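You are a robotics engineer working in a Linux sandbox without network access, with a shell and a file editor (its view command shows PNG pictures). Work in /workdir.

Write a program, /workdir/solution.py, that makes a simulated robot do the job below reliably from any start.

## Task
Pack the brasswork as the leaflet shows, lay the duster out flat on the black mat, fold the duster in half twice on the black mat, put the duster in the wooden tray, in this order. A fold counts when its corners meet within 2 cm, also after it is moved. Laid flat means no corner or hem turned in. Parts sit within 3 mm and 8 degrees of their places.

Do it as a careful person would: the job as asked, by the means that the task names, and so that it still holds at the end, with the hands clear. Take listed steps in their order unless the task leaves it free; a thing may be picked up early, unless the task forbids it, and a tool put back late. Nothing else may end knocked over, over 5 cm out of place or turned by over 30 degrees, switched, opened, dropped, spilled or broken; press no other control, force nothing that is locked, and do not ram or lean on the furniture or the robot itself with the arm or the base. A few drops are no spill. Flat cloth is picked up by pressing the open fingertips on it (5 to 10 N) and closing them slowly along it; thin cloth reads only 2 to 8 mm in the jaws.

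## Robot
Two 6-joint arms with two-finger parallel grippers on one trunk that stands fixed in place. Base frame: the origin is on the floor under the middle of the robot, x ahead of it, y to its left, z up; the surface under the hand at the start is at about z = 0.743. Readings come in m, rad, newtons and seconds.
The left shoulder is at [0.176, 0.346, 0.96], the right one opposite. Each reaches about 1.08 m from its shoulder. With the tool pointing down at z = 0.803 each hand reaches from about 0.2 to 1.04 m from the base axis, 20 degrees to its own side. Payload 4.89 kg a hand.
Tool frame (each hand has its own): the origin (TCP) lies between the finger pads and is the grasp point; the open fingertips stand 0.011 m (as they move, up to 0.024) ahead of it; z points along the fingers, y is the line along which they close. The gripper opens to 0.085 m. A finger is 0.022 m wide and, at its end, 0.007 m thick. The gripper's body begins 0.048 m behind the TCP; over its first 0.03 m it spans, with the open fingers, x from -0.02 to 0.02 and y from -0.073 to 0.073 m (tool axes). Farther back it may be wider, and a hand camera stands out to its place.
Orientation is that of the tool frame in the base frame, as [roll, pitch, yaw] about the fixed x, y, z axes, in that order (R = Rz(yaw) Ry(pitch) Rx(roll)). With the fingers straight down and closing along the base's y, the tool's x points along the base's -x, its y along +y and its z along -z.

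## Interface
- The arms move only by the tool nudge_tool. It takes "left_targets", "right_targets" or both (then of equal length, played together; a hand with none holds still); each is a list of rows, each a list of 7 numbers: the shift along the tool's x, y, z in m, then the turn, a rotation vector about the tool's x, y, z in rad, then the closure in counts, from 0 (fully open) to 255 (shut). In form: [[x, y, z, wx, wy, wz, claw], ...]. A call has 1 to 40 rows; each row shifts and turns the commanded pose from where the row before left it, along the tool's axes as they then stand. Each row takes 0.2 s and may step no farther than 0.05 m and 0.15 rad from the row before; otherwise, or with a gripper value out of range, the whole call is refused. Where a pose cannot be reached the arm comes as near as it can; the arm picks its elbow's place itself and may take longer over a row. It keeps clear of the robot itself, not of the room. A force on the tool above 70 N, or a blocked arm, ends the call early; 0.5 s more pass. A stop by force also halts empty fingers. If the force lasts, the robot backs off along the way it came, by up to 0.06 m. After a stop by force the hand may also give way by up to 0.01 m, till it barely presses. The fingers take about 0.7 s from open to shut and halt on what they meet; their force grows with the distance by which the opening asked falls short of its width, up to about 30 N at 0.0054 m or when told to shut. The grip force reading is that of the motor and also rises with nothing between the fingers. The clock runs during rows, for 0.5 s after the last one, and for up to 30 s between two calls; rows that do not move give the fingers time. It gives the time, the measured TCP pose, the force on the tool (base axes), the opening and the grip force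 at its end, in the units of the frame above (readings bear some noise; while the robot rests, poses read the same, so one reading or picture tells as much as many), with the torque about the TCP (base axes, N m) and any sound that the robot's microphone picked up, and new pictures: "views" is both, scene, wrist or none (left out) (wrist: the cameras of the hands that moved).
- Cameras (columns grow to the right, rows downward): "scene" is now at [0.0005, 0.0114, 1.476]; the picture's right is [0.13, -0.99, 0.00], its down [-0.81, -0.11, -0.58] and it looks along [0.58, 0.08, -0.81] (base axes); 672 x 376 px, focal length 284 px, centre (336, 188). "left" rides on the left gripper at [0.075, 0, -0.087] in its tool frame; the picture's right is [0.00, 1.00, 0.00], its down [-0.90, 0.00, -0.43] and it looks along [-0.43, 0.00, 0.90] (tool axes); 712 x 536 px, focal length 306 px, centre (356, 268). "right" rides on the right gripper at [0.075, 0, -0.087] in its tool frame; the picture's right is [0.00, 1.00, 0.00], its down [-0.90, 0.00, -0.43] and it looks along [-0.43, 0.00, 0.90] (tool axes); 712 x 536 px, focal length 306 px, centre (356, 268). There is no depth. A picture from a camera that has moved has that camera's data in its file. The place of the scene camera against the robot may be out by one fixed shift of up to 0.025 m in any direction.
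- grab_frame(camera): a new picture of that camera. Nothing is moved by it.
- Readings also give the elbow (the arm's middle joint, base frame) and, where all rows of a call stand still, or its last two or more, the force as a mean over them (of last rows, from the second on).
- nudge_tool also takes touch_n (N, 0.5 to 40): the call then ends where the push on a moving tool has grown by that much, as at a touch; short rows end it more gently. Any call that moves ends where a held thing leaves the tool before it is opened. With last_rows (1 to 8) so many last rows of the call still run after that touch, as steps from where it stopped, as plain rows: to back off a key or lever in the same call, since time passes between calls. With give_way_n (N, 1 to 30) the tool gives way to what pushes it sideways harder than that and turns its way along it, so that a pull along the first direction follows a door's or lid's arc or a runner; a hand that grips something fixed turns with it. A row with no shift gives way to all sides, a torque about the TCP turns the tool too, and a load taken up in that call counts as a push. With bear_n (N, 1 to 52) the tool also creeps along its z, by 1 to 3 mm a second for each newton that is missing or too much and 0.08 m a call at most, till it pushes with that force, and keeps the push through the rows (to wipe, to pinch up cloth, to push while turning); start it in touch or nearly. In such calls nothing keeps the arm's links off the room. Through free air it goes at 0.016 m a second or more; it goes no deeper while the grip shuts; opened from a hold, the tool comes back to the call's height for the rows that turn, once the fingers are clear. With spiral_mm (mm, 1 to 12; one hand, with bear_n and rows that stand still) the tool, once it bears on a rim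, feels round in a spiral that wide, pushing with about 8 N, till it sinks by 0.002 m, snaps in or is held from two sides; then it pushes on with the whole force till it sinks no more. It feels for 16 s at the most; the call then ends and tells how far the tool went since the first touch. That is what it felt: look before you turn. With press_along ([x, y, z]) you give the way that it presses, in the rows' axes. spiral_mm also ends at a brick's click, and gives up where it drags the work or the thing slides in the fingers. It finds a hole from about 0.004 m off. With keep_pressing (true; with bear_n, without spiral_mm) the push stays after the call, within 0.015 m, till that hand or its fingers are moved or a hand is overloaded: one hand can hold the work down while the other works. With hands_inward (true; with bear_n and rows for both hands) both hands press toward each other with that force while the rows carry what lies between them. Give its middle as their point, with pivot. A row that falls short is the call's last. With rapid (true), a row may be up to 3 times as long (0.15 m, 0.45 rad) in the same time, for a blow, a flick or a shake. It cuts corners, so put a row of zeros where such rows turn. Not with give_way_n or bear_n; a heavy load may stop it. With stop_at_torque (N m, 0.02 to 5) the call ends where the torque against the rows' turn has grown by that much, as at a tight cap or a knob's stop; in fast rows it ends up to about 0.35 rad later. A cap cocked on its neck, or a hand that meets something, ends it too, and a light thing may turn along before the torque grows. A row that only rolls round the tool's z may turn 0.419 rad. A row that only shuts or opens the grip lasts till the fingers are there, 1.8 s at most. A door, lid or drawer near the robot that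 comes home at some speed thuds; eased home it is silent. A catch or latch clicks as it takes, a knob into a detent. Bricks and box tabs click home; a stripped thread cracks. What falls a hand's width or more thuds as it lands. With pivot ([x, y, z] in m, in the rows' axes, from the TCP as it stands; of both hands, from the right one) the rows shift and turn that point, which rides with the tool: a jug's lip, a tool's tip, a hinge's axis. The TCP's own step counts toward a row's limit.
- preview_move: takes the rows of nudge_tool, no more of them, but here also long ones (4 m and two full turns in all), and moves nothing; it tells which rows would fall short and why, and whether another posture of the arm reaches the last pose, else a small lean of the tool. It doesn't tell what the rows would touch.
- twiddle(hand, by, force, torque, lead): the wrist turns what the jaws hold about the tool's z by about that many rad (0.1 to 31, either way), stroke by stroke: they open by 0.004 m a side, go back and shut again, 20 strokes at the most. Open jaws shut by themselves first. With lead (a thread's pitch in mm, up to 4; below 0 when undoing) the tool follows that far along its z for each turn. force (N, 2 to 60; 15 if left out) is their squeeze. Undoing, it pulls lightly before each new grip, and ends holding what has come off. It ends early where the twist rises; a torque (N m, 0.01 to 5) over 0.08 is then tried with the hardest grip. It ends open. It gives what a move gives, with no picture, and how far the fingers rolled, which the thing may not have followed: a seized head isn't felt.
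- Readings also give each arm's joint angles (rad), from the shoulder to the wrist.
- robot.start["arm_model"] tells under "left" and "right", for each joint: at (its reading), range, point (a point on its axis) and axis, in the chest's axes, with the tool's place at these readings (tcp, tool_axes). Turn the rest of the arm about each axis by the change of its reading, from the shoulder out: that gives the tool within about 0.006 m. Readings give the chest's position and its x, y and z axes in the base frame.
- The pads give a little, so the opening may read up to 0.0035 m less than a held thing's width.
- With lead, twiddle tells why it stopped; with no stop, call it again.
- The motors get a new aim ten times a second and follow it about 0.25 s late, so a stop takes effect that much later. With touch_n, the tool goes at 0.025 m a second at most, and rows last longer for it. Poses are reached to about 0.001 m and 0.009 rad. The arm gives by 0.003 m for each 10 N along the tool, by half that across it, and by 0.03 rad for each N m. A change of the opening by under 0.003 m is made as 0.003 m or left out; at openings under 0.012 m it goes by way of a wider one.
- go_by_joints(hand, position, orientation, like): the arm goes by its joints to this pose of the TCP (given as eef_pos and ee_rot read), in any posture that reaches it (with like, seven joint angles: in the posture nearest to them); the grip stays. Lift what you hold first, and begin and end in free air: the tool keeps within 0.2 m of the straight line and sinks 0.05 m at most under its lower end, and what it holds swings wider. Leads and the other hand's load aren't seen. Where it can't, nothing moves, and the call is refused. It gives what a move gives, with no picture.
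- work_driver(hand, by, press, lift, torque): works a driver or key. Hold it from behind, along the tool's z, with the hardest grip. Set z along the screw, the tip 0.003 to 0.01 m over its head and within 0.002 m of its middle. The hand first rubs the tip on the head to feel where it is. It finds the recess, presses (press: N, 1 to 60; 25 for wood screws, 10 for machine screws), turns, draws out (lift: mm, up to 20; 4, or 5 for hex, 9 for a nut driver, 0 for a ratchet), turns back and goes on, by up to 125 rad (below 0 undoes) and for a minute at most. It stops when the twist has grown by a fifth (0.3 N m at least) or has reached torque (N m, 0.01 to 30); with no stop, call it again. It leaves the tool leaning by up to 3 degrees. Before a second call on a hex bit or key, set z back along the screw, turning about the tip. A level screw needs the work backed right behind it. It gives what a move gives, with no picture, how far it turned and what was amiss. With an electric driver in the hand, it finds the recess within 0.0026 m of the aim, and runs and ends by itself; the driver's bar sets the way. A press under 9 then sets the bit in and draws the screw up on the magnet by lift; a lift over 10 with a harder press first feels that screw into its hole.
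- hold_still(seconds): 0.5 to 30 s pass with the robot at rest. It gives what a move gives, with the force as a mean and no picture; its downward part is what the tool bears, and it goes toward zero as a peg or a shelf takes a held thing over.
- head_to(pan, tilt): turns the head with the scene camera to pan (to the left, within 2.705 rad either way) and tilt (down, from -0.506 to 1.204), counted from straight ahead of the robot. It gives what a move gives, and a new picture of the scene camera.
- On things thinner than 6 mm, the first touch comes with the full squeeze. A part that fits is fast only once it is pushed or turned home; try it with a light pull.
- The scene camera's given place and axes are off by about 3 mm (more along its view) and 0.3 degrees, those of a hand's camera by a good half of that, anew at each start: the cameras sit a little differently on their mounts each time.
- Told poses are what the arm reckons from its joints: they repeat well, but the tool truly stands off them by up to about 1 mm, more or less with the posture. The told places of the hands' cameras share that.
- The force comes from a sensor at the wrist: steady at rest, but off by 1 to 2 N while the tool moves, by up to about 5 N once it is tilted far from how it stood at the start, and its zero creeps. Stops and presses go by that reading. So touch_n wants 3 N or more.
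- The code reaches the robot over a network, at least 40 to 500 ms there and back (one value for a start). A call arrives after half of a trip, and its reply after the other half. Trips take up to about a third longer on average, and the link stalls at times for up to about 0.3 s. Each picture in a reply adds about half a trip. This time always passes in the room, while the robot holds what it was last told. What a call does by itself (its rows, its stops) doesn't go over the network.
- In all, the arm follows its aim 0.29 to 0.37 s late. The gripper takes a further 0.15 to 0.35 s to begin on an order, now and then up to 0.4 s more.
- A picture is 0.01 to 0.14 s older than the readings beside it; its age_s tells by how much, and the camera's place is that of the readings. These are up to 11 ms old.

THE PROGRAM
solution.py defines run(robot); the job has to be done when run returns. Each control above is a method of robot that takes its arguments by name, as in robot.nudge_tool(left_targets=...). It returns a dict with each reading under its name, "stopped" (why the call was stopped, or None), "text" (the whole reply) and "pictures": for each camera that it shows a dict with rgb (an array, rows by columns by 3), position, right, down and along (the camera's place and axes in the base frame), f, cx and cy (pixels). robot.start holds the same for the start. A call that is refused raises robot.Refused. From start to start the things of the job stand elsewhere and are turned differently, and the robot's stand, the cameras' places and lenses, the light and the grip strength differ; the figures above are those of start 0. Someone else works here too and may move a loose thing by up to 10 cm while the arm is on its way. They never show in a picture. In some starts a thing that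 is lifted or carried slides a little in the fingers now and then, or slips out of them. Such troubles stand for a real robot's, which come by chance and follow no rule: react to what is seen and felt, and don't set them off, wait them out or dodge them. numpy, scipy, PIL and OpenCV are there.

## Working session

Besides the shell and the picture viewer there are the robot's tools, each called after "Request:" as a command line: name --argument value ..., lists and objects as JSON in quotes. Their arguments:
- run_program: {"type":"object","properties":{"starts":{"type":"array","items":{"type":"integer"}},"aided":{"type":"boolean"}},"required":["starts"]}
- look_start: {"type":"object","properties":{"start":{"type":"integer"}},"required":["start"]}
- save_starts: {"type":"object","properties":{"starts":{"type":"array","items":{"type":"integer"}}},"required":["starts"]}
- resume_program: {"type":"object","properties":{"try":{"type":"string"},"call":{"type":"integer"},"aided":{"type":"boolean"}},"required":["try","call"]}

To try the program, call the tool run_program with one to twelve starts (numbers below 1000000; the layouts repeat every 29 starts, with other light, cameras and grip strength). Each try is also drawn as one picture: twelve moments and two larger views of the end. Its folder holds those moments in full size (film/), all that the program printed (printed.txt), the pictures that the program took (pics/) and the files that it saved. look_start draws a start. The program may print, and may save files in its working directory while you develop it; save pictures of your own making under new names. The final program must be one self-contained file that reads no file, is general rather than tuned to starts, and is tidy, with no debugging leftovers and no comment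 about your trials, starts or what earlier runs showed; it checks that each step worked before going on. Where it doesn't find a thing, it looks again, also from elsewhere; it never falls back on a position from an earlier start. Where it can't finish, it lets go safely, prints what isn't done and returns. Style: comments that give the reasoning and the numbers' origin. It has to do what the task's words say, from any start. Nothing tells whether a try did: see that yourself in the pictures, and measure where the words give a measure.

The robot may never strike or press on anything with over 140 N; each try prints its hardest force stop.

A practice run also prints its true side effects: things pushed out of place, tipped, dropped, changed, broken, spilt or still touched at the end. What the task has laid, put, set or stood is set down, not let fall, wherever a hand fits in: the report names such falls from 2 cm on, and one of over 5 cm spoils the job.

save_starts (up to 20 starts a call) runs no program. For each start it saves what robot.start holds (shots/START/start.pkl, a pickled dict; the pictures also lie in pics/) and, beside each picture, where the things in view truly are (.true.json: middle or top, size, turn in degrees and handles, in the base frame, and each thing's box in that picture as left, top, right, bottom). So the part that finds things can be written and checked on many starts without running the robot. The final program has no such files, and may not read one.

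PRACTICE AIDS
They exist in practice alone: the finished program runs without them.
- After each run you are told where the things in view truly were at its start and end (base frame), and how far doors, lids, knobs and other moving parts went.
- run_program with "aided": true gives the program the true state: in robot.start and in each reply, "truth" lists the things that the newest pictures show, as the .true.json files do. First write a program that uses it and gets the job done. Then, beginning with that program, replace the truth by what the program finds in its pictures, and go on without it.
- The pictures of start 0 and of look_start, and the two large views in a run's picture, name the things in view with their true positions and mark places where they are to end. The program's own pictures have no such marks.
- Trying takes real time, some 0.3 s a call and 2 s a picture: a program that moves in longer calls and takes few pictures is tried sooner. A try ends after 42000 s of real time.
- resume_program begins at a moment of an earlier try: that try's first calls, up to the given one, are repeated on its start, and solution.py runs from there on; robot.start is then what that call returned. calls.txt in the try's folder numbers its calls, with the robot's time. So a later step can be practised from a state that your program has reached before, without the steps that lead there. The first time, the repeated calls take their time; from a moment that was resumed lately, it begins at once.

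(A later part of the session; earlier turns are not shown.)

```bash
cd /workdir; cat src/f_duster.py src/g_run.py
```

```text
# ----------------------------------------------------------------------- handling the duster

PRESS_N = 7        # within the 5 to 10 N at which the fingertips hold cloth
OVER_Z = 0.84      # with the TCP this high the fingertips pass over the tray and a rumpled duster
LAYER = 0.0017     # what a layer of cloth measures under a fingertip
TRAY_Z = 0.745     # the tray's floor
EVEN = 0.018       # corners that look closer than this in the tray are left alone
STILL = [0] * 6
INNER, OUTER = 1, -1
# The left, near, far and right edge, each by its ends for the left hand and for the right.
EDGES = [[NEAR_LEFT, FAR_LEFT], [NEAR_LEFT, NEAR_RIGHT], [FAR_LEFT, FAR_RIGHT], [NEAR_RIGHT, FAR_RIGHT]]


@dataclass
class Gather:
    """How an edge of the duster is taken: the inner finger pins the cloth, the outer one sweeps the edge up to it."""
    tab: float    # from the edge to the pin: the pad's length, and more for the bulge of a fold
    drop: float   # the outer finger stands lower by about the pressed cloth's thickness, so that both bear
    force: float  # shared by the two fingertips
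    eased: float  # the opening from which the push is eased; more layers jam sooner, a round edge doesn't
    lead: float   # the pin first draws the top layer in this far, which bares the lower one's edge


SINGLE = Gather(tab=0.035, drop=0.0015, force=12, eased=0.013, lead=0.0)
DOUBLE = Gather(tab=0.043, drop=0.001, force=12, eased=0.023, lead=0.007)
THICK = Gather(tab=0.065, drop=0.0036, force=14, eased=0.0, lead=0.0)
TOP_LAYER = Gather(tab=0.0, drop=-0.0016, force=10, eased=0.022, lead=0.0)  # the outer finger stands on one layer more


@dataclass
class Fold:
    """How the hands carry two corners over to two others. Pairs are for the right hand and the left."""
    gather: Gather
    corners: tuple  # (from, to)
    along: tuple    # how far from its corner a hand takes the edge
    deeper: tuple   # where the first fold stands high, the edge looks this much farther out than it is
    short: tuple    # it stops this far short, since the edge springs forward when it is let go
    pitch: tuple    # keeps the wrists apart where the hands are close
    arc: float      # the way's height: about half the length that is carried, so that the rest lies still
    low: float      # the fingertips end at this height, just clear of the layers under them
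    gap: float      # the opening that lets the edge out
    stagger: float  # the top layer is laid this far to the left


# The stagger bares the lower layer's edge, so that a finger catches both for the second fold. It also
# makes up for the longer way that the outer layer then takes round that fold.
HALF = Fold(SINGLE, ((FAR_RIGHT, NEAR_RIGHT), (FAR_LEFT, NEAR_LEFT)), along=(0.07, 0.07), deeper=(0.0, 0.0),
            short=(0.008, 0.001), pitch=(0.0, 0.0), arc=0.085, low=0.01, gap=0.035, stagger=0.007)
QUARTER = Fold(DOUBLE, ((NEAR_RIGHT, NEAR_LEFT), (FAR_RIGHT, FAR_LEFT)), along=(0.06, 0.025), deeper=(0.0, 0.005),
               short=(-0.002, -0.002), pitch=(0.32, -0.26), arc=0.11, low=0.014, gap=0.045, stagger=0.0)


@dataclass
class Hold:
    """Where a hand holds an edge."""
    hand: str
    pin: np.ndarray     # where the inner finger stands
    inward: np.ndarray  # from the edge into the cloth
    pitch: float        # keeps two hands' wrists apart

    def pose(self, tip, gap, lean, finger=INNER):
        """The tool's pose with this finger's tip at tip and the wrist leaning inward by lean."""
        middle = heading(self.hand, self.pin)
        yaw = middle + wrap(bearing(self.inward) + np.pi / 2 - middle, np.pi)
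        rotation = Rotation.from_rotvec(np.cross(UP, at(self.inward, 0)) * lean) * down(yaw, self.pitch)
        side = finger * np.sign(rotation.apply([0, 1, 0])[:2] @ self.inward)
        height = tip[2] - fingertip(rotation, gap, side)[2]
        return at(tip - rotation.apply([0, side * gap / 2, tip_length(gap)]), height), rotation

    def astride(self, gap, drop, z=MAT_Z):
        """The tool's pose with the outer finger at height z, and the inner one on its pin, higher by drop."""
        return self.pose(at(self.pin, z + drop), gap, -min(drop / (gap + 0.007), 0.25))


class Duster:
    """Both hands lay the duster on the mat and fold it; the right one takes it to the tray."""

    def __init__(self, arms):
        self.arms = arms
        self.mat = None
        self.tray = None
        self.doubts = []  # what was measured outside the task's limits

    # Looking

    def parked(self, hand):
        side = 0.40 if hand == LEFT else -0.44
        return at([max(self.mat.foot[0] - 0.05, 0.5), self.mat.foot[1] + side], 1.0), down()

    def stand(self, hand, position, rotation):
        """Brings the open hand to this pose and the other one out of its way; returns whether it could."""
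        goals = {own: (position, rotation) if own == hand else self.parked(own)
                 for own in ((LEFT, RIGHT) if self.mat else (hand,))}
        self.arms.claw[hand] = 0
        return self.arms.withdraw(goals, CLEAR_Z) is None

    def look_at(self, hand, xy, half):
        """A picture that takes in half on either side of xy along x."""
        for pitch in (0.15, -0.1, -0.3):  # the later ones keep the arm farther from the body
            # Over the fingers, an upright hand's camera sees from 0.27 rad behind to 0.58 ahead of straight down.
            near, far = np.tan(pitch + np.array([-0.27, 0.58]))
            rotation = down(0, pitch)
            position = at(xy, CLOTH_Z) + half / (far - near) * np.array([-near - far, 0, 2.04]) - rotation.apply(CAMERA)
            while spare_reach(hand, position, rotation) < 0.015 and np.linalg.norm(position[:2] - ARM_AXIS[hand]) > 0.6:
                position += [-0.003, 0.01 * np.sign(ARM_AXIS[hand][1] - position[1]), 0]
            if spare_reach(hand, position, rotation) > 0.015 and self.stand(hand, position, rotation):
                break
        return self.arms.look(hand)

    def look_close(self, xy, outward):
        """A close picture of a corner from outside it, from where each layer's edge shows against the next."""
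        for pitch, hand in product((0.1, -0.15), (LEFT, RIGHT) if xy[1] > self.mat.foot[1] - 0.27 else (RIGHT,)):
            position, rotation = at(xy - 0.01 * outward, MAT_Z + 0.065), down(bearing(-outward), pitch)
            if spare_reach(hand, position, rotation) > 0.03 and self.stand(hand, position, rotation):
                return self.arms.look(hand)
        raise Trouble("no hand gets over the duster's corner")

    def locate(self, hand, kind, half, places):
        """Finds the mat or the tray from one of these places, and measures it from where all of it shows."""
        yaws = np.radians(np.arange(-40, 41, 5))
        for xy in places:
            for _ in range(2):
                view = self.look_at(hand, xy, half[0] + 0.04)
                thing = find_flat(view, kind, yaws)
                if thing is None:
                    break
                border = thing.foot + thing.rotation.apply(np.c_[SQUARE * (half + 0.01), np.zeros(4)])
                if thing.match > 0.6 and view.shows(border):
                    return thing
                xy = thing.foot
        raise Trouble(f"the {kind.name} is not to be seen")

    def find_tray(self):
        places = [self.mat.foot[:2] + offset for offset in ([-0.05, -0.42], [0.08, -0.42], [-0.02, -0.33])]
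        self.tray = self.locate(RIGHT, TRAY, TRAY_HALF, places)

    def see(self, xy, half):
        """The duster's whole outline, looked for round xy first."""
        places = [self.mat.foot[:2] + offset for offset in ([0, 0], [0.2, -0.4], [0, -0.4], [0.2, 0])]
        for _ in range(7):
            hand = LEFT if xy[1] > self.mat.foot[1] - 0.12 else RIGHT
            outline = Outline(self.look_at(hand, xy, half))
            found = outline.area > 0.1 * SIDE ** 2
            if found and outline.whole:
                return outline
            if not found and not places:
                break
            xy, half = outline.centre if found else places.pop(0), min(half + 0.04, 0.28)
        raise Trouble("the duster is not to be seen")

    # Sliding it with shut fingertips

    def has_room(self, hand, position, rotation):
        """In reach, with the gripper's knuckles clear of the leaflet behind the mat's left part, and the
        wrist clear of the wall at the bench's right end."""
        knuckles, wrist = (position - back * rotation.apply(UP) - self.mat.foot for back in (0.08, 0.242))
        return (spare_reach(hand, position, rotation) > 0.012 and (knuckles[0] < 0.19 or knuckles[1] < 0.035)
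                and wrist[1] > -0.52)

    def leanings(self, tracks, z):
        """Ways to hold shut fingers along {hand: points}, the best first, each as {hand: poses}.
        Upright or leading fingertips chatter, so the wrist leans ahead as far as the reach allows."""
        ways = []
        for tilt in (0.45, 0.6, 0.3):
            choices = []
            for hand, track in tracks.items():
                choices.append([])
                for yaw in heading(hand, track[0]) + np.linspace(-2.5, 2.5, 13):
                    rotation = down(yaw, tilt)
                    poses = [(at(xy, z) - fingertip(rotation, 0.0, 0), rotation) for xy in track]
                    if all(self.has_room(hand, *pose) for pose in poses):
                        wrists = np.array([position - 0.242 * rotation.apply(UP) for position, _ in poses])
                        leading = max(toward(yaw) @ unit(track[-1] - track[0]), -0.6)
                        choices[-1].append((leading + 0.1 * abs(yaw - heading(hand, track[0])), wrists, poses))
            for own in product(*choices):
                apart = np.linalg.norm(own[0][1] - own[-1][1], axis=1).min() if len(own) > 1 else 1.0
                cost = sum(choice[0] for choice in own) + 2 * abs(tilt - 0.48) + 20 * max(0.27 - apart, 0)
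                ways.append((cost, {hand: choice[2] for hand, choice in zip(tracks, own)}))
        return [poses for _, poses in sorted(ways, key=lambda way: way[0])]

    def slide(self, tracks, layers=1, force=PRESS_N, step=0.02, skim=False):
        """Presses each hand's fingertips on the cloth and draws them along {hand: points}. With skim they
        only brush over it, and press at the end. Returns False if the arms can't get there."""
        arms = self.arms
        aside = {hand: self.parked(hand) for hand in (LEFT, RIGHT) if hand not in tracks}
        if aside:
            arms.withdraw(aside, CLEAR_Z)
        for poses in self.leanings(tracks, MAT_Z + layers * LAYER)[:24:3]:
            if arms.can({hand: [(at(own[0][0], OVER_Z), own[0][1]), *own, (at(own[-1][0], OVER_Z), None)]
                         for hand, own in poses.items()}):
                break
        else:
            return False
        arms.claw.update({hand: closure(0.012) for hand in poses})  # shut tips would pinch a pleat
        over = {hand: [(at(own[0][0], OVER_Z), own[0][1]), (own[0][0] + 0.008 * UP, None)]
                for hand, own in poses.items()}
        landing = {hand: [(position + 0.002 * UP, None) for position, _ in own] + own[-1:] if skim else own[:1]
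                   for hand, own in poses.items()}
        # The last millimetres slowly: the arm's mass makes a hard knock of a quick touch.
        if not (arms.move(over) or arms.move(landing, step=step if skim else 0.002)):
            bear = dict(bear_n=force, press_along=arms.downward(next(iter(poses))))
            arms.send({hand: [STILL + [arms.claw[hand]]] * (4 if skim else 3) for hand in poses}, **bear)
            if not skim:
                arms.move({hand: [(at(position, arms.position(hand)[2]), None) for position, _ in own[1:]]
                           for hand, own in poses.items()}, step=step, **bear)
        self.lift(poses)
        return True

    def lift(self, hands):
        self.arms.move({hand: [(at(self.arms.position(hand), OVER_Z), None)] for hand in hands}, step=0.03)

    def next_leg(self, outline, goal):
        """Where the duster goes next, and its leading corners (for the left hand and for the right).
        Cloth slides off the tray's rim but crumples against it. So it goes straight to the left
        till it is past the tray, then forward between the tray and the leaflet."""
        tray_back, tray_side = self.tray.foot[:2] + turned(SQUARE * TRAY_HALF, self.tray.yaw).max(0)
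        lane = max(tray_side + 0.005 + SIDE / 2, self.mat.foot[1] - 0.11)
        if outline.corners[NEAR_RIGHT, 1] < tray_side - 0.015:
            near = outline.corners[EDGES[1], 0]
            return np.array([np.clip(tray_back + 0.03, near.mean(), near.max()) + SIDE / 2, lane]), EDGES[0]
        if outline.centre[0] > goal[0] + 0.05:
            return np.array([goal[0], max(lane, min(outline.centre[1], goal[1]))]), EDGES[1]
        return goal, max(EDGES, key=lambda edge: DIAGONALS[edge].sum(0) @ (goal - outline.centre))

    def tow(self, outline, goal, edge):
        """Draws the duster toward goal by this edge, for as far as the fingers can go at once.
        Returns where its middle should then be."""
        shares = np.linspace(0, 1, 41)
        length = np.linalg.norm(goal - outline.centre) + abs(outline.yaw) * SIDE / 2

        def way(point):  # it is turned square over the first two thirds of the way
            offset = np.exp(-1j * outline.yaw * np.minimum(1.5 * shares, 1)) * complex(*(point - outline.centre))
            return outline.centre + np.outer(shares, goal - outline.centre) + np.c_[offset.real, offset.imag]

        def free(hand, track):
            # A pressing finger jams against the mat's 3 mm edge, so one that starts beside it stays there.
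            beside = beyond(self.mat, MAT_HALF, track)
            return (((beside[0] < -0.008) | (beside > 0.02)) & (beyond(self.tray, TRAY_HALF, track) > 0.03)
                    & (np.linalg.norm(track - ARM_AXIS[hand], axis=1) < 1.02))
        start, end = outline.corners[edge]
        outward = unit(start + end - 2 * outline.centre)
        spots = [(along, abs(inset - 0.025),
                  outline.edge(start + along / SIDE * (end - start), outward) - inset * outward)
                 for along, inset in product(np.arange(0.025, SIDE - 0.02, 0.015), (0.014, 0.028))]
        choices = {LEFT: [], RIGHT: []}
        for (along, cost, spot), hand in product(spots, choices):
            share = shares[max(np.argmin(np.r_[free(hand, way(spot)), False]) - 1, 0)]
            # A leading corner that overhangs its finger by much catches on the mat and rolls under.
            if share * length > min(0.06, 0.7 * length) and (hand == RIGHT or along < 0.06):
                choices[hand].append((share, along, cost, way(spot)))
        # Two fingers near the corners keep the edge taut. One alone serves for a short way only.
        plans = [(min(left[0], right[0]), {LEFT: left, RIGHT: right}, left[1] + SIDE - right[1] + left[2] + right[2])
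< truncated lines 255-361 >
...ther.force * UP})
            way = arms.rotation(hand).inv().apply(at(hold.inward, 0) * (eased - 0.006) / 2 + 0.0004 * UP)
            arms.claw[hand] = closure(0.0)
            arms.send({hand: [[*way / 8, 0, 0, 0, closure(gap)] for gap in np.linspace(eased, 0.0, 9)[1:]]})
        arms.grip([hand], 0.0, rows=2)
        return self.holding([hold])

    def holding(self, holds):
        return all(0.0008 < self.arms.gap(hold.hand) < 0.015 for hold in holds)

    def let_go(self, hand):
        self.arms.grip([hand], 0.035, rows=2)
        self.lift([hand])

    def release(self, holds, tips, gap):
        """Opens away from the outer finger, which now trails: the gathered edge springs out forward."""
        self.arms.claw.update({hold.hand: closure(gap) for hold in holds})
        self.arms.move({hold.hand: [hold.pose(tip, gap, 0.0, OUTER)] for hold, tip in zip(holds, tips)},
                       step=0.006, rest=2)

    def unroll(self, holds, tips, way):
        """The trailing finger sweeps out what has stayed curled, and presses it flat."""
        arms = self.arms
        arms.move({hold.hand: [hold.pose(at(tip + along * hold.inward, MAT_Z + 0.007), arms.gap(hold.hand), -0.1, OUTER)
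                               for along in (0, way)] for hold, tip in zip(holds, tips)}, step=0.008)
        arms.send({hold.hand: [STILL + [arms.claw[hold.hand]]] * 7 for hold in holds}, bear_n=PRESS_N)

    def put_back(self, holds):
        """Lays a held edge down at its pin; it springs nearly flat as the outer finger opens."""
        arms, level = self.arms, MAT_Z + 0.009
        arms.move({hold.hand: [hold.pose(at(hold.pin, level), min(arms.gap(hold.hand), 0.04), 0.0)] for hold in holds},
                  step=0.015)
        arms.claw.update({hold.hand: closure(0.045) for hold in holds})
        arms.move({hold.hand: [hold.pose(at(hold.pin, level), 0.045, 0.0)] for hold in holds}, step=0.006, rest=2)
        self.lift([hold.hand for hold in holds])

    def left_behind(self, hold, corner, along):
        """Whether cloth still lies within 45 mm of where this corner's edge was: a layer was missed."""
        view = self.arms.look(hold.hand)
        deep, aside = np.meshgrid(np.arange(0, 0.045, 0.002), np.arange(0, 0.12, 0.002))
        points = corner + deep[..., None] * hold.inward + aside[..., None] * along
        return view.sample(view.yellow, np.dstack([points, np.full(deep.shape, CLOTH_Z)])).sum() > 20

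    # Folding

    def fold(self, outline, fold):
        """Makes this fold; returns False, with the edge back in its place, if the hands lost or missed it."""
        arms, tab, low = self.arms, fold.gather.tab, fold.low
        (a, a2), (b, b2) = (outline.corners[list(pair)] for pair in fold.corners)
        inward = unit(a2 + b2 - a - b)
        holds, ends = [], []
        for k, (hand, corner, other, target, other_target) in enumerate([(RIGHT, a, b, a2, b2), (LEFT, b, a, b2, a2)]):
            edge = outline.edge(corner + fold.along[k] * unit(other - corner), -inward)
            holds.append(Hold(hand, edge + (tab + fold.deeper[k]) * inward, inward, fold.pitch[k]))
            ends.append(target + fold.along[k] * unit(other_target - target) - inward * (tab + fold.short[k])
                        + fold.stagger * unit(b2 - a2))
        if fold is QUARTER:
            arms.withdraw({LEFT: self.parked(LEFT)}, CLEAR_Z)
        if not self.take(holds[0], fold.gather):
            self.put_back(holds[:1])
            return False
        if not self.take(holds[1], fold.gather):
            # What is put back lies rumpled. So the first hand keeps its hold while this one tries farther in.
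            self.put_back(holds[1:])
            holds[1].pin += 0.008 * inward
            ends[1] -= 0.008 * inward
            if not self.take(holds[1], replace(fold.gather, tab=tab + 0.004, drop=fold.gather.drop + 0.0007)):
                self.put_back(holds)
                return False

        def pose(hold, end, share):
            height = share * low + 0.005 * (share < 1) + fold.arc * np.sin(np.pi * share)
            return hold.pose(at(hold.pin + share * (end - hold.pin), MAT_Z + height), 0.0, -0.25 * (1 - share))

        def carry(eighths):
            arms.move({hold.hand: [pose(hold, end, k / 8) for k in eighths] for hold, end in zip(holds, ends)},
                      step=0.018)
        for stage in ([1, 2], [3, 4, 5], [6, 7, 8]):
            carry(stage)
            missed = fold is QUARTER and stage[0] == 1 and self.left_behind(holds[0], a, unit(b - a))
            if missed or not self.holding(holds):
                carry(range(stage[-1] - 1, 0, -1))
                self.put_back(holds)
                return False
        self.release(holds, [at(end, MAT_Z + low) for end in ends], fold.gap)
        if fold is HALF:  # on the second fold it would push the top layers out of line
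            self.unroll(holds, ends, tab + 0.002)
        self.lift([RIGHT, LEFT])
        return True

    def corners(self, near, outward, layers):
        """The top layer's tip and the whole stack's tip at this corner of the folded duster."""
        return layer_corners(self.look_close(near, outward), near, outward, MAT_Z + layers * LAYER)

    def drag(self, spot, way, layers, skim=False):
        """Draws the top layer this way with a touch so light that the lowest one stays on the mat."""
        hands = (LEFT, RIGHT) if spot[1] > self.mat.foot[1] - 0.05 else (RIGHT, LEFT)
        return any(self.slide({hand: [spot, spot + way]}, layers, PRESS_N if skim else 4, 0.005, skim)
                   for hand in hands)

    def judge(self, when, *corners):
        apart = max(np.linalg.norm(one - other) for one, other in product(corners, corners))
        if apart > 0.02:
            self.doubts.append(f"{when} the duster's corners are {100 * apart:.1f} cm apart")

    def see_folded(self, xy, width, half):
        """The outline of the folded duster, which has to be half as deep as the open one and this wide."""
        outline = self.see(xy, half)
        size = np.ptp(turned(outline.points, -outline.yaw), axis=0)
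        if np.abs(size - [SIDE / 2, width]).max() > 0.06:
            raise Trouble("the duster's fold has not held")
        return outline

    def fold_in_half(self, flat):
        """Folds the far edge onto the near one; returns the outline."""
        for _ in range(3):
            if self.fold(flat, HALF):
                break
            flat = self.lay_flat(flat.centre)
        else:
            raise Trouble("the fingers got no hold of the duster's far edge")
        forward, left = toward(flat.yaw), toward(flat.yaw + np.pi / 2)
        # The stagger turns the top layer, which brings its right corner toward the robot.
        for index, expected, stagger in ((NEAR_LEFT, 0.001, 0.004), (NEAR_RIGHT, -0.005, HALF.stagger)):
            under, outward = flat.corners[index], unit(flat.corners[index] - flat.centre)
            for trims_left in (2, 1, 0):
                top, _ = self.corners(under, outward, 2)
                short = (top - under) @ forward - expected
                lacking = max(stagger - (top - under) @ left, 0)
                if (abs(short) < 0.006 and lacking < 0.007) or not trims_left:
                    break
                # Cloth can only be pulled: out by the corner, back from near the fold. A sixth of the way is slack.
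                self.drag(top - 0.04 * outward + (0.09 if short < -0.007 else 0) * forward,
                          1.2 * (lacking * left - short * forward), 2)
            self.judge("after the first fold", top, under)
        return self.see_folded(flat.centre - SIDE / 4 * forward, SIDE, 0.17)

    def fold_in_quarters(self, half):
        """Folds the right edge onto the left one; returns the outline."""
        for _ in range(3):
            if self.fold(half, QUARTER):
                break
            half = self.see_folded(half.centre, SIDE, 0.17)
        else:
            raise Trouble("the fingers got no hold of both layers of the duster")
        forward, left = toward(half.yaw), toward(half.yaw + np.pi / 2)
        under, outward = half.corners[NEAR_LEFT], unit(left - forward)
        for along in (0.06, 0.022):  # the jaws leave a curl in the top layer's hem
            self.drag(under + along * forward - 0.055 * left, 0.037 * left, 4, skim=True)
        for trims_left in (3, 2, 1, 0):
            top, stack = self.corners(under, outward, 4)
            # The top corner stands a little high, and so looks 4 mm farther in than it is. The second layer
            # lies inside the fold, follows it for three quarters of the way and is to end within 8 mm.
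            short, lacking = (top - under) @ forward - 0.004, -0.003 - (top - under) @ left
            lacking = min(lacking, max(0.008 - (stack - under) @ left, 0) / 0.75) * (not -0.008 < lacking < 0)
            if (abs(short) < 0.007 and abs(lacking) < 0.005) or not trims_left:
                break
            way = lacking * left - 0.7 * short * forward
            self.drag(top - 0.035 * outward - (0.09 if lacking < 0 else 0) * left, way + 0.002 * unit(way), 4)
        self.judge("after the second fold", top, stack, under)
        return self.see_folded(under + SIDE / 4 * (forward - left), SIDE / 2, 0.14)

    # To the tray

    def put_in_tray(self, outline):
        for _ in range(3):
            self.find_tray()
            self.stow(outline)
            outline = self.see(self.tray.foot[:2], 0.14)
            if beyond(self.tray, TRAY_HALF, outline.centre) < -0.04:
                break
        else:
            raise Trouble("the duster is not in the tray")
        for slides_left in (2, 1, 0):
            if beyond(self.tray, TRAY_HALF, outline.points).max() < 0.0:
                break
            if not slides_left:
                raise Trouble("the duster hangs over the tray's rim")
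            way = self.tray.foot[:2] - outline.centre  # on the smooth wood it slides as a whole
            self.slide({RIGHT: [outline.centre + way / 2, outline.centre + 1.5 * way]}, 5, step=0.01)
            outline = self.see(self.tray.foot[:2], 0.14)
        outward = turned(unit(DIAGONALS[NEAR_LEFT]), outline.yaw)
        for trims_left in (2, 1, 0):
            top, stack = self.corners(outline.corners[NEAR_LEFT], outward, 5)
            if np.linalg.norm(stack - top) < EVEN or not trims_left:
                break
            self.even_up(top, stack, outline.yaw)
        self.judge("in the tray", top, stack)

    def even_up(self, top, stack, yaw):
        """The tray's wood doesn't hold the lowest layer as the mat does. So one finger pins the layers
        that stand out, and the other draws the top one up to it."""
        forward, left = toward(yaw), toward(yaw + np.pi / 2)
        way = toward(yaw + np.clip(wrap(bearing(stack - top) - yaw - np.pi / 2), 0, 0.8) + np.pi / 2)
        stroke = np.clip((stack - top) @ way - 0.006, 0.005, 0.03)
        hold = Hold(RIGHT, stack + 0.02 * forward - 0.008 * left, way, 0.0)
        if beyond(self.tray, TRAY_HALF, hold.pin) < -0.022:  # else the finger would land on the rim
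            self.sweep(hold, TOP_LAYER.eased + stroke, TOP_LAYER, TRAY_Z + 4 * LAYER)
            self.lift([RIGHT])

    def stow(self, outline):
        """Draws the folded duster by its thick edge over the rim and lays it in the middle of the tray."""
        arms = self.arms
        middle = outline.corners[[NEAR_RIGHT, FAR_RIGHT]].mean(0)
        inward = unit(outline.centre - middle)
        here = Hold(RIGHT, outline.edge(middle, -inward) + THICK.tab * inward, inward, 0.0)
        # Lifted, the tab reaches about 15 mm less far than it did flat.
        inward = toward(np.pi / 2 + wrap(self.tray.yaw, np.pi / 2))
        there = Hold(RIGHT, self.tray.foot[:2] - inward * (SIDE / 4 - THICK.tab + 0.015), inward, 0.0)
        arms.withdraw({LEFT: self.parked(LEFT)}, CLEAR_Z)
        if self.take(here, THICK):
            # The jaws have more of the top layer than of the lowest, and would draw it out of line.
            # So the wrist leans over the duster before it lifts: round the sharper bend the top layer stays
            # slack. Only when the duster lies still in the tray does the wrist come upright again.
            # Stages of (hold, how far inward of its pin, height, lean); 87 mm leaves a bight over the rim.
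            for stage in ([(here, 0.004, 0.008, 0.0), (here, 0.012, 0.016, 0.6)], [(here, -0.085, 0.087, 0.7)],
                          [(there, 0.07, 0.087, 0.7), (there, 0.0, 0.022, 0.7)], [(there, 0.012, 0.017, 0.0)]):
                arms.move({RIGHT: [hold.pose(at(hold.pin + along * hold.inward, MAT_Z + height), 0.0, lean)
                                   for hold, along, height, lean in stage]}, step=0.018)
                if not self.holding([here]):
                    break
        self.let_go(RIGHT)


# ------------------------------------------------------------------------------------- the job

def clear_hands(arms):
    """Sets down whatever a hand still holds, opens it and takes it up out of the way."""
    for hand in (LEFT, RIGHT):
        if arms.claw[hand] == closure(0.0) and arms.gap(hand) > 0.0008:
            arms.go(hand, at(arms.position(hand), BENCH_Z + 0.02), step=0.004, touch_n=5)
        arms.grip([hand], min(arms.gap(hand) + 0.03, FULL_GAP), rows=2)
        arms.withdraw({hand: (at(arms.position(hand), max(arms.position(hand)[2], 0.95)), None)}, CLEAR_Z)


def run(robot):
    arms = Arms(robot)
    packer, duster = Packer(arms), Duster(arms)
    to_do = ["pack the brasswork", "lay the duster flat", "fold it once", "fold it again", "put it in the tray"]
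    try:
        arms.go(RIGHT, [0.55, -0.35, 1.0], down())  # out of the left arm's way
        packer.calibrate()
        # The searches begin where the bench has room: the mat right of the block, the tray right of the mat.
        beside = packer.block.foot[:2] - [0.035, 0.395]
        duster.mat = duster.locate(LEFT, MAT, MAT_HALF, [beside, beside + [0.05, -0.1], beside + [-0.05, 0.1]])
        packer.pack(duster.mat)
        if not packer.missing():
            to_do.remove("pack the brasswork")
        duster.find_tray()
        outline = duster.lay_flat(duster.mat.foot[:2] + [0.22, -0.4])
        to_do.remove("lay the duster flat")
        outline = duster.fold_in_half(outline)
        to_do.remove("fold it once")
        outline = duster.fold_in_quarters(outline)
        to_do.remove("fold it again")
        duster.put_in_tray(outline)
        to_do.remove("put it in the tray")
        arms.withdraw({RIGHT: duster.parked(RIGHT)}, CLEAR_Z)
        packer.inspect(packer.filled)  # it has to hold at the end
    except (Trouble, robot.Refused) as trouble:
        print("Stopped:", trouble)
    clear_hands(arms)
    faults = [f"not done: {step}" for step in to_do] + [f"not in the block: {name}" for name in packer.missing()]
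    print("\n".join(faults + duster.doubts) or "All is done.")
```

Request:
run_program --starts '[280,281,282,283,284,285,286,287,288,289]'

```text
start 280: the program ran to its end; ended at 682 s after 323 calls; force stops 0; side effects: none; picture: runs/037_start280/film.png
truly, at the start (base frame, m): engine lamp middle [0.57, 0.479, 0.773], turned 173.0 degrees; safety valve middle [0.466, 0.405, 0.769], turned 52.0 degrees; engine lamp middle [0.53, 0.607, 0.773], turned 13.0 degrees; grease cup middle [0.419, 0.478, 0.758], turned 29.0 degrees; whistle middle [0.56, 0.428, 0.777], turned -68.0 degrees; grease cup middle [0.557, 0.536, 0.758], turned -103.0 degrees; duster middle [0.9, -0.372, 0.741], its own corners [[0.676, -0.209, 0.744], [0.74, -0.586, 0.741], [1.114, -0.53, 0.741], [1.05, -0.153, 0.741]], 100% lying open; black mat top [0.635, 0.05, 0.743], turned 90.0 degrees; brass tray top [0.56, -0.416, 0.745], turned -93.0 degrees; carrying block middle [0.67, 0.445, 0.752], turned -90.0 degrees; leaflet middle [0.938, 0.403, 0.873], turned -75.0 degrees; wooden tray middle [0.56, -0.416, 0.754], turned -93.0 degrees
truly, at the end (base frame, m): engine lamp middle [0.697, 0.386, 0.781], turned -90.0 degrees; safety valve middle [0.699, 0.447, 0.777], turned 52.0 degrees; engine lamp middle [0.698, 0.507, 0.781], turned -90.0 degrees; grease cup middle [0.641, 0.386, 0.766], turned 29.0 degrees; whistle middle [0.64, 0.447, 0.785], turned -68.0 degrees; grease cup middle [0.64, 0.506, 0.766], turned -102.0 degrees; duster middle [0.554, -0.412, 0.751], its own corners [[0.471, -0.336, 0.746], [0.477, -0.322, 0.749], [0.467, -0.317, 0.746], [0.475, -0.33, 0.746]], 27% lying open; black mat top [0.635, 0.05, 0.743], turned 90.0 degrees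; brass tray top [0.56, -0.416, 0.745], turned -93.0 degrees; carrying block middle [0.671, 0.446, 0.752], turned -90.0 degrees; wooden tray middle [0.56, -0.416, 0.754], turned -93.0 degrees; leaflet middle [0.938, 0.403, 0.873], turned -75.0 degrees
All is done.

start 281: the program ran to its end; ended at 519 s after 318 calls; force stops 0; side effects: none; picture: runs/037_start281/film.png
truly, at the start (base frame, m): engine lamp middle [0.502, 0.42, 0.773], turned -6.0 degrees; safety valve middle [0.564, 0.425, 0.769], turned 55.0 degrees; engine lamp middle [0.579, 0.587, 0.773], turned 145.0 degrees; grease cup middle [0.446, 0.41, 0.758], turned 60.0 degrees; whistle middle [0.561, 0.368, 0.777], turned -162.0 degrees; grease cup middle [0.478, 0.497, 0.758], turned -121.0 degrees; duster middle [0.851, -0.42, 0.744], its own corners [[0.643, -0.254, 0.762], [0.68, -0.621, 0.74], [1.057, -0.587, 0.741], [1.01, -0.208, 0.741]], 100% lying open; black mat top [0.635, 0.05, 0.743], turned 90.0 degrees; brass tray top [0.57, -0.37, 0.745], turned -90.0 degrees; wooden tray middle [0.57, -0.37, 0.754], turned -90.0 degrees; carrying block middle [0.67, 0.445, 0.752], turned -90.0 degrees
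truly, at the end (base frame, m): engine lamp middle [0.695, 0.385, 0.781], turned -90.0 degrees; safety valve middle [0.698, 0.444, 0.777], turned 10.0 degrees; engine lamp middle [0.696, 0.505, 0.781], turned -90.0 degrees; grease cup middle [0.64, 0.505, 0.766], turned 60.0 degrees; whistle middle [0.64, 0.445, 0.785], turned -166.0 degrees; grease cup middle [0.639, 0.385, 0.766], turned -123.0 degrees; duster middle [0.567, -0.367, 0.751], its own corners [[0.479, -0.288, 0.746], [0.481, -0.28, 0.75], [0.481, -0.276, 0.748], [0.482, -0.285, 0.747]], 26% lying open; black mat top [0.635, 0.05, 0.743], turned 90.0 degrees; brass tray top [0.57, -0.37, 0.745], turned -90.0 degrees; carrying block middle [0.67, 0.445, 0.752], turned -90.0 degrees; wooden tray middle [0.57, -0.37, 0.754], turned -90.0 degrees; leaflet middle [0.961, 0.447, 0.873], turned -81.0 degrees
All is done.

start 282: the program ran to its end; ended at 519 s after 295 calls; force stops 0; side effects: none; picture: runs/037_start282/film.png
truly, at the start (base frame, m): engine lamp middle [0.429, 0.492, 0.773], turned 22.0 degrees; safety valve middle [0.359, 0.41, 0.769], turned -86.0 degrees; engine lamp middle [0.46, 0.636, 0.773], turned 5.0 degrees; grease cup middle [0.507, 0.579, 0.758], turned 132.0 degrees; whistle middle [0.397, 0.362, 0.777], turned 83.0 degrees; grease cup middle [0.446, 0.399, 0.758], turned 88.0 degrees; duster middle [0.742, -0.378, 0.744], its own corners [[0.566, -0.169, 0.744], [0.535, -0.535, 0.765], [0.906, -0.584, 0.741], [0.942, -0.205, 0.741]], 100% lying open; black mat top [0.535, 0.05, 0.743], turned 90.0 degrees; brass tray top [0.466, -0.392, 0.745], turned -89.0 degrees; carrying block middle [0.57, 0.445, 0.752], turned -90.0 degrees; leaflet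 middle [0.897, 0.364, 0.873], turned -94.0 degrees; wooden tray middle [0.466, -0.392, 0.754], turned -89.0 degrees
truly, at the end (base frame, m): engine lamp middle [0.595, 0.391, 0.781], turned -90.0 degrees; safety valve middle [0.598, 0.451, 0.777], turned -71.0 degrees; engine lamp middle [0.598, 0.511, 0.781], turned -90.0 degrees; grease cup middle [0.54, 0.392, 0.766], turned 176.0 degrees; whistle middle [0.54, 0.451, 0.785], turned 83.0 degrees; grease cup middle [0.54, 0.511, 0.766], turned 88.0 degrees; duster middle [0.463, -0.389, 0.753], its own corners [[0.368, -0.314, 0.746], [0.371, -0.31, 0.755], [0.365, -0.31, 0.749], [0.368, -0.311, 0.748]], 24% lying open; black mat top [0.535, 0.05, 0.743], turned 90.0 degrees; brass tray top [0.466, -0.392, 0.745], turned -89.0 degrees; carrying block middle [0.57, 0.451, 0.752], turned -90.0 degrees; wooden tray middle [0.466, -0.392, 0.754], turned -89.0 degrees; leaflet middle [0.897, 0.364, 0.873], turned -94.0 degrees
All is done.

start 283: the program ran to its end; ended at 612 s after 329 calls; force stops 0; side effects: none; picture: runs/037_start283/film.png
truly, at the start (base frame, m): engine lamp middle [0.412, 0.613, 0.773], turned 100.0 degrees; safety valve middle [0.489, 0.472, 0.769], turned 46.0 degrees; engine lamp middle [0.602, 0.68, 0.773], turned 6.0 degrees; grease cup middle [0.504, 0.402, 0.758], turned 92.0 degrees; whistle middle [0.432, 0.46, 0.777], turned 139.0 degrees; grease cup middle [0.519, 0.641, 0.758], turned 133.0 degrees; duster middle [0.853, -0.321, 0.741], its own corners [[0.652, -0.13, 0.744], [0.666, -0.512, 0.741], [1.045, -0.505, 0.741], [1.031, -0.123, 0.741]], 100% lying open; black mat top [0.585, 0.1, 0.743], turned 90.0 degrees; brass tray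 top [0.508, -0.349, 0.745], turned -88.0 degrees; wooden tray middle [0.508, -0.349, 0.754], turned -88.0 degrees; carrying block middle [0.62, 0.495, 0.752], turned -90.0 degrees; leaflet middle [0.921, 0.523, 0.873], turned -92.0 degrees
truly, at the end (base frame, m): engine lamp middle [0.646, 0.435, 0.781], turned -90.0 degrees; safety valve middle [0.647, 0.496, 0.777], turned 46.0 degrees; engine lamp middle [0.646, 0.556, 0.781], turned -90.0 degrees; grease cup middle [0.589, 0.556, 0.766], turned 92.0 degrees; whistle middle [0.589, 0.496, 0.785], turned 147.0 degrees; grease cup middle [0.589, 0.435, 0.766], turned 133.0 degrees; duster middle [0.503, -0.36, 0.751], its own corners [[0.408, -0.275, 0.746], [0.409, -0.281, 0.754], [0.408, -0.268, 0.749], [0.417, -0.274, 0.748]], 26% lying open; black mat top [0.585, 0.1, 0.743], turned 90.0 degrees; brass tray top [0.508, -0.349, 0.745], turned -88.0 degrees; carrying block middle [0.62, 0.495, 0.752], turned -90.0 degrees; wooden tray middle [0.508, -0.349, 0.754], turned -88.0 degrees; leaflet middle [0.921, 0.523, 0.873], turned -92.0 degrees
All is done.

start 284: the program ran to its end; ended at 540 s after 340 calls; force stops 0; side effects: none; picture: runs/037_start284/film.png
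truly, at the start (base frame, m): engine lamp middle [0.514, 0.622, 0.773], turned -114.0 degrees; safety valve middle [0.609, 0.436, 0.769], turned 35.0 degrees; engine lamp middle [0.609, 0.559, 0.773], turned 37.0 degrees; grease cup middle [0.507, 0.494, 0.758], turned 44.0 degrees; whistle middle [0.523, 0.431, 0.777], turned 124.0 degrees; grease cup middle [0.68, 0.632, 0.758], turned 111.0 degrees; duster middle [0.888, -0.383, 0.744], its own corners [[0.718, -0.172, 0.766], [0.679, -0.54, 0.741], [1.054, -0.584, 0.727], [1.087, -0.208, 0.741]], 100% lying open; black mat top [0.685, 0.1, 0.743], turned 90.0 degrees; brass tray top [0.62, -0.32, 0.745], turned -90.0 degrees; wooden tray middle [0.62, -0.32, 0.754], turned -90.0 degrees
truly, at the end (base frame, m): engine lamp middle [0.746, 0.556, 0.781], turned -90.0 degrees; safety valve middle [0.746, 0.496, 0.777], turned 38.0 degrees; engine lamp middle [0.745, 0.435, 0.781], turned -90.0 degrees; grease cup middle [0.689, 0.555, 0.766], turned 74.0 degrees; whistle middle [0.689, 0.495, 0.785], turned 124.0 degrees; grease cup middle [0.689, 0.435, 0.766], turned 60.0 degrees; duster middle [0.616, -0.324, 0.751], its own corners [[0.521, -0.236, 0.746], [0.526, -0.245, 0.755], [0.523, -0.232, 0.749], [0.529, -0.237, 0.748]], 26% lying open; black mat top [0.685, 0.1, 0.743], turned 90.0 degrees; brass tray top [0.62, -0.32, 0.745], turned -90.0 degrees; carrying block middle [0.719, 0.495, 0.752], turned -90.0 degrees; wooden tray middle [0.62, -0.32, 0.754], turned -90.0 degrees; leaflet middle [1.028, 0.494, 0.873], turned -86.0 degrees
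All is done.

start 285: the program ran to its end; ended at 510 s after 303 calls; force stops 0; side effects: none; picture: runs/037_start285/film.png
truly, at the start (base frame, m): engine lamp middle [0.504, 0.612, 0.773], turned -156.0 degrees; safety valve middle [0.596, 0.399, 0.769], turned 42.0 degrees; engine lamp middle [0.59, 0.606, 0.773], turned 119.0 degrees; grease cup middle [0.505, 0.375, 0.758], turned 171.0 degrees; whistle middle [0.586, 0.491, 0.777], turned 38.0 degrees; grease cup middle [0.512, 0.431, 0.758], turned 180.0 degrees; duster middle [0.9, -0.373, 0.743], its own corners [[0.725, -0.16, 0.744], [0.698, -0.531, 0.767], [1.064, -0.581, 0.741], [1.101, -0.201, 0.741]], 100% lying open; black mat top [0.685, 0.05, 0.743], turned 90.0 degrees; brass tray top [0.608, -0.398, 0.745], turned -86.0 degrees; wooden tray middle [0.608, -0.398, 0.754], turned -86.0 degrees; carrying block middle [0.72, 0.445, 0.752], turned -90.0 degrees
truly, at the end (base frame, m): engine lamp middle [0.746, 0.506, 0.781], turned -90.0 degrees; safety valve middle [0.748, 0.446, 0.777], turned 43.0 degrees; engine lamp middle [0.746, 0.386, 0.781], turned -90.0 degrees; grease cup middle [0.689, 0.386, 0.766], turned 171.0 degrees; whistle middle [0.689, 0.445, 0.785], turned 38.0 degrees; grease cup middle [0.689, 0.505, 0.766], turned 135.0 degrees; duster middle [0.605, -0.407, 0.751], its own corners [[0.505, -0.326, 0.746], [0.507, -0.332, 0.755], [0.498, -0.332, 0.749], [0.506, -0.337, 0.748]], 25% lying open; black mat top [0.685, 0.05, 0.743], turned 90.0 degrees; brass tray top [0.608, -0.398, 0.745], turned -86.0 degrees; carrying block middle [0.72, 0.445, 0.752], turned -90.0 degrees; wooden tray middle [0.608, -0.398, 0.754], turned -86.0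 degrees; leaflet middle [1.023, 0.473, 0.873], turned -85.0 degrees
All is done.

start 286: the program ran to its end; ended at 612 s after 305 calls; force stops 0; side effects: none; picture: runs/037_start286/film.png
truly, at the start (base frame, m): engine lamp middle [0.45, 0.543, 0.773], turned 119.0 degrees; safety valve middle [0.439, 0.321, 0.769], turned 89.0 degrees; engine lamp middle [0.661, 0.562, 0.773], turned -16.0 degrees; grease cup middle [0.525, 0.352, 0.758], turned 97.0 degrees; whistle middle [0.437, 0.41, 0.777], turned -171.0 degrees; grease cup middle [0.385, 0.432, 0.758], turned -72.0 degrees; duster middle [0.804, -0.409, 0.743], its own corners [[0.596, -0.236, 0.744], [0.625, -0.604, 0.747], [1.001, -0.585, 0.741], [0.971, -0.205, 0.741]], 100% lying open; black mat top [0.585, 0.0, 0.743], turned 90.0 degrees; brass tray top [0.511, -0.436, 0.745], turned -93.0 degrees; carrying block middle [0.62, 0.395, 0.752], turned -90.0 degrees; wooden tray middle [0.511, -0.436, 0.754], turned -93.0 degrees
truly, at the end (base frame, m): engine lamp middle [0.645, 0.335, 0.781], turned -90.0 degrees; safety valve middle [0.647, 0.394, 0.777], turned 89.0 degrees; engine lamp middle [0.645, 0.455, 0.781], turned -90.0 degrees; grease cup middle [0.59, 0.335, 0.766], turned 82.0 degrees; whistle middle [0.589, 0.395, 0.785], turned -170.0 degrees; grease cup middle [0.589, 0.455, 0.766], turned -72.0 degrees; duster middle [0.505, -0.44, 0.751], its own corners [[0.42, -0.35, 0.746], [0.425, -0.355, 0.751], [0.42, -0.347, 0.748], [0.429, -0.349, 0.748]], 26% lying open; black mat top [0.585, 0.0, 0.743], turned 90.0 degrees; brass tray top [0.511, -0.436, 0.745], turned -93.0 degrees; carrying block middle [0.619, 0.395, 0.752], turned -90.0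 degrees; wooden tray middle [0.511, -0.436, 0.754], turned -93.0 degrees; leaflet middle [0.936, 0.324, 0.873], turned -85.0 degrees
All is done.

start 287: the program ran to its end; ended at 804 s after 424 calls; force stops 1, the hardest at 87 N; side effects: none; picture: runs/037_start287/film.png
truly, at the start (base frame, m): engine lamp middle [0.348, 0.651, 0.773], turned 162.0 degrees; safety valve middle [0.332, 0.441, 0.769], turned -143.0 degrees; engine lamp middle [0.34, 0.513, 0.773], turned 178.0 degrees; grease cup middle [0.526, 0.661, 0.758], turned 102.0 degrees; whistle middle [0.32, 0.578, 0.777], turned 64.0 degrees; grease cup middle [0.401, 0.485, 0.758], turned -1.0 degrees; duster middle [0.722, -0.365, 0.742], its own corners [[0.481, -0.262, 0.746], [0.615, -0.583, 0.703], [0.965, -0.47, 0.741], [0.818, -0.118, 0.741]], 100% lying open; black mat top [0.485, 0.1, 0.743], turned 90.0 degrees; brass tray top [0.42, -0.32, 0.745], turned -90.0 degrees; wooden tray middle [0.42, -0.32, 0.754], turned -90.0 degrees
truly, at the end (base frame, m): engine lamp middle [0.56, 0.482, 0.781], turned -83.0 degrees; safety valve middle [0.555, 0.543, 0.777], turned -139.0 degrees; engine lamp middle [0.545, 0.601, 0.781], turned -83.0 degrees; grease cup middle [0.504, 0.477, 0.766], turned 19.0 degrees; whistle middle [0.497, 0.537, 0.785], turned 60.0 degrees; grease cup middle [0.49, 0.596, 0.766], turned 6.0 degrees; duster middle [0.423, -0.325, 0.751], its own corners [[0.346, -0.222, 0.746], [0.345, -0.233, 0.755], [0.339, -0.222, 0.749], [0.349, -0.231, 0.748]], 26% lying open; black mat top [0.485, 0.1, 0.743], turned 90.0 degrees; brass tray top [0.42, -0.32, 0.745], turned -90.0 degrees; carrying block middle [0.526, 0.54, 0.752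], turned -83.0 degrees; wooden tray middle [0.42, -0.32, 0.754], turned -90.0 degrees; leaflet middle [0.791, 0.487, 0.873], turned -76.0 degrees
All is done.

start 288: the program ran to its end; ended at 531 s after 308 calls; force stops 0; side effects: none; picture: runs/037_start288/film.png
truly, at the start (base frame, m): engine lamp middle [0.462, 0.644, 0.773], turned 111.0 degrees; safety valve middle [0.467, 0.509, 0.769], turned 66.0 degrees; engine lamp middle [0.619, 0.658, 0.773], turned -165.0 degrees; grease cup middle [0.578, 0.435, 0.758], turned -7.0 degrees; whistle middle [0.531, 0.562, 0.777], turned 104.0 degrees; grease cup middle [0.516, 0.42, 0.758], turned -84.0 degrees; duster middle [0.86, -0.312, 0.742], its own corners [[0.637, -0.159, 0.745], [0.7, -0.524, 0.741], [1.074, -0.469, 0.741], [1.01, -0.093, 0.741]], 100% lying open; black mat top [0.635, 0.1, 0.743], turned 90.0 degrees; brass tray top [0.551, -0.354, 0.745], turned -89.0 degrees; wooden tray middle [0.551, -0.354, 0.754], turned -89.0 degrees; carrying block middle [0.67, 0.495, 0.752], turned -90.0 degrees
truly, at the end (base frame, m): engine lamp middle [0.697, 0.435, 0.781], turned -90.0 degrees; safety valve middle [0.698, 0.495, 0.777], turned 66.0 degrees; engine lamp middle [0.696, 0.554, 0.781], turned -90.0 degrees; grease cup middle [0.639, 0.435, 0.766], turned -7.0 degrees; whistle middle [0.639, 0.495, 0.785], turned 103.0 degrees; grease cup middle [0.64, 0.556, 0.766], turned -83.0 degrees; duster middle [0.547, -0.35, 0.751], its own corners [[0.465, -0.262, 0.746], [0.464, -0.262, 0.759], [0.467, -0.251, 0.747], [0.463, -0.262, 0.749]], 26% lying open; black mat top [0.635, 0.1, 0.743], turned 90.0 degrees; brass tray top [0.551, -0.354, 0.745],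 turned -89.0 degrees; carrying block middle [0.67, 0.495, 0.752], turned -90.0 degrees; wooden tray middle [0.551, -0.354, 0.754], turned -89.0 degrees; leaflet middle [0.958, 0.477, 0.873], turned -75.0 degrees
All is done.

start 289: the program ran to its end; ended at 584 s after 331 calls; force stops 0; side effects: none; picture: runs/037_start289/film.png
truly, at the start (base frame, m): engine lamp middle [0.383, 0.481, 0.773], turned 29.0 degrees; safety valve middle [0.509, 0.411, 0.769], turned -151.0 degrees; engine lamp middle [0.46, 0.559, 0.773], turned 92.0 degrees; grease cup middle [0.421, 0.352, 0.758], turned -20.0 degrees; whistle middle [0.523, 0.509, 0.777], turned -10.0 degrees; grease cup middle [0.446, 0.423, 0.758], turned -33.0 degrees; duster middle [0.82, -0.419, 0.742], its own corners [[0.708, -0.167, 0.744], [0.583, -0.516, 0.769], [0.923, -0.641, 0.702], [1.059, -0.307, 0.741]], 100% lying open; black mat top [0.585, 0.05, 0.743], turned 90.0 degrees; brass tray top [0.519, -0.387, 0.745], turned -92.0 degrees; carrying block middle [0.62, 0.445, 0.752], turned -90.0 degrees; wooden tray middle [0.519, -0.387, 0.754], turned -92.0 degrees; leaflet middle [0.924, 0.412, 0.873], turned -87.0 degrees
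truly, at the end (base frame, m): engine lamp middle [0.647, 0.507, 0.781], turned -90.0 degrees; safety valve middle [0.648, 0.446, 0.777], turned -149.0 degrees; engine lamp middle [0.646, 0.386, 0.781], turned -90.0 degrees; grease cup middle [0.59, 0.505, 0.766], turned -20.0 degrees; whistle middle [0.59, 0.446, 0.785], turned -10.0 degrees; grease cup middle [0.59, 0.385, 0.766], turned -33.0 degrees; duster middle [0.51, -0.394, 0.751], its own corners [[0.42, -0.306, 0.746], [0.413, -0.314, 0.757], [0.407, -0.311, 0.75], [0.421, -0.311, 0.748]], 26% lying open; black mat top [0.585, 0.05, 0.743], turned 90.0 degrees; brass tray top [0.519, -0.387, 0.745], turned -92.0 degrees; carrying block middle [0.62, 0.446, 0.752], turned -90.0 degrees; wooden tray middle [0.519, -0.387, 0.754], turned -92.0 degrees; leaflet middle [0.924, 0.412, 0.873], turned -87.0 degrees
All is done.
```

```bash
cd /workdir; cp solution.py /tmp/solution_037.py; cp -r src /tmp/src_037; ls runs | tail -12; cat dev/endc.py | head -40; ls runs/037_start287; cat runs/037_start287/printed.txt
```

```text
036_start278
036_start279
037_start280
037_start281
037_start282
037_start283
037_start284
037_start285
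037_start286
037_start287
037_start288
037_start289
import numpy as np,sys
D={232:[[0.356,-0.249,0.746],[0.369,-0.261,0.755],[0.366,-0.248,0.75],[0.366,-0.245,0.748]],
233:[[0.477,-0.25,0.746],[0.479,-0.26,0.756],[0.475,-0.248,0.751],[0.482,-0.256,0.748]],
234:[[0.418,-0.371,0.746],[0.419,-0.382,0.756],[0.418,-0.369,0.751],[0.423,-0.373,0.748]],
235:[[0.466,-0.369,0.746],[0.473,-0.388,0.762],[0.47,-0.366,0.753],[0.466,-0.385,0.748]],
236:[[0.38,-0.222,0.746],[0.386,-0.237,0.755],[0.384,-0.222,0.751],[0.384,-0.22,0.748]],
237:[[0.493,-0.225,0.746],[0.498,-0.235,0.757],[0.492,-0.224,0.751],[0.495,-0.23,0.748]],
238:[[0.388,-0.261,0.746],[0.38,-0.283,0.756],[0.385,-0.268,0.75],[0.386,-0.277,0.748]],
239:[[0.473,-0.321,0.746],[0.477,-0.319,0.758],[0.476,-0.31,0.749],[0.482,-0.318,0.748]],
240:[[0.424,-0.337,0.746],[0.427,-0.35,0.756],[0.424,-0.336,0.75],[0.427,-0.344,0.748]],
241:[[0.32,-0.243,0.746],[0.315,-0.254,0.758],[0.309,-0.243,0.747],[0.328,-0.25,0.748]],
242:[[0.417,-0.363,0.746],[0.433,-0.37,0.756],[0.422,-0.362,0.752],[0.426,-0.36,0.748]],
243:[[0.464,-0.299,0.746],[0.467,-0.301,0.757],[0.462,-0.29,0.749],[0.466,-0.298,0.747]]}
for k,C in D.items():
    C=np.array(C)*1000; d=np.linalg.norm(C[:,None]-C[None],axis=2); d2=np.linalg.norm((C[:,None]-C[None])[...,:2],axis=2)
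    print(k,(C[1:]-C[0]).round().astype(int).tolist(),'3D max %.1f'%d.max(),'2D max %.1f'%d2.max(),' pairs3D 03 %.0f 12 %.0f 01 %.0f 23 %.0f'%(d[0,3],d[1,2],d[0,1],d[2,3]))
calls.txt
film
film.png
pics
printed.txt
solution.py
All is done.
```

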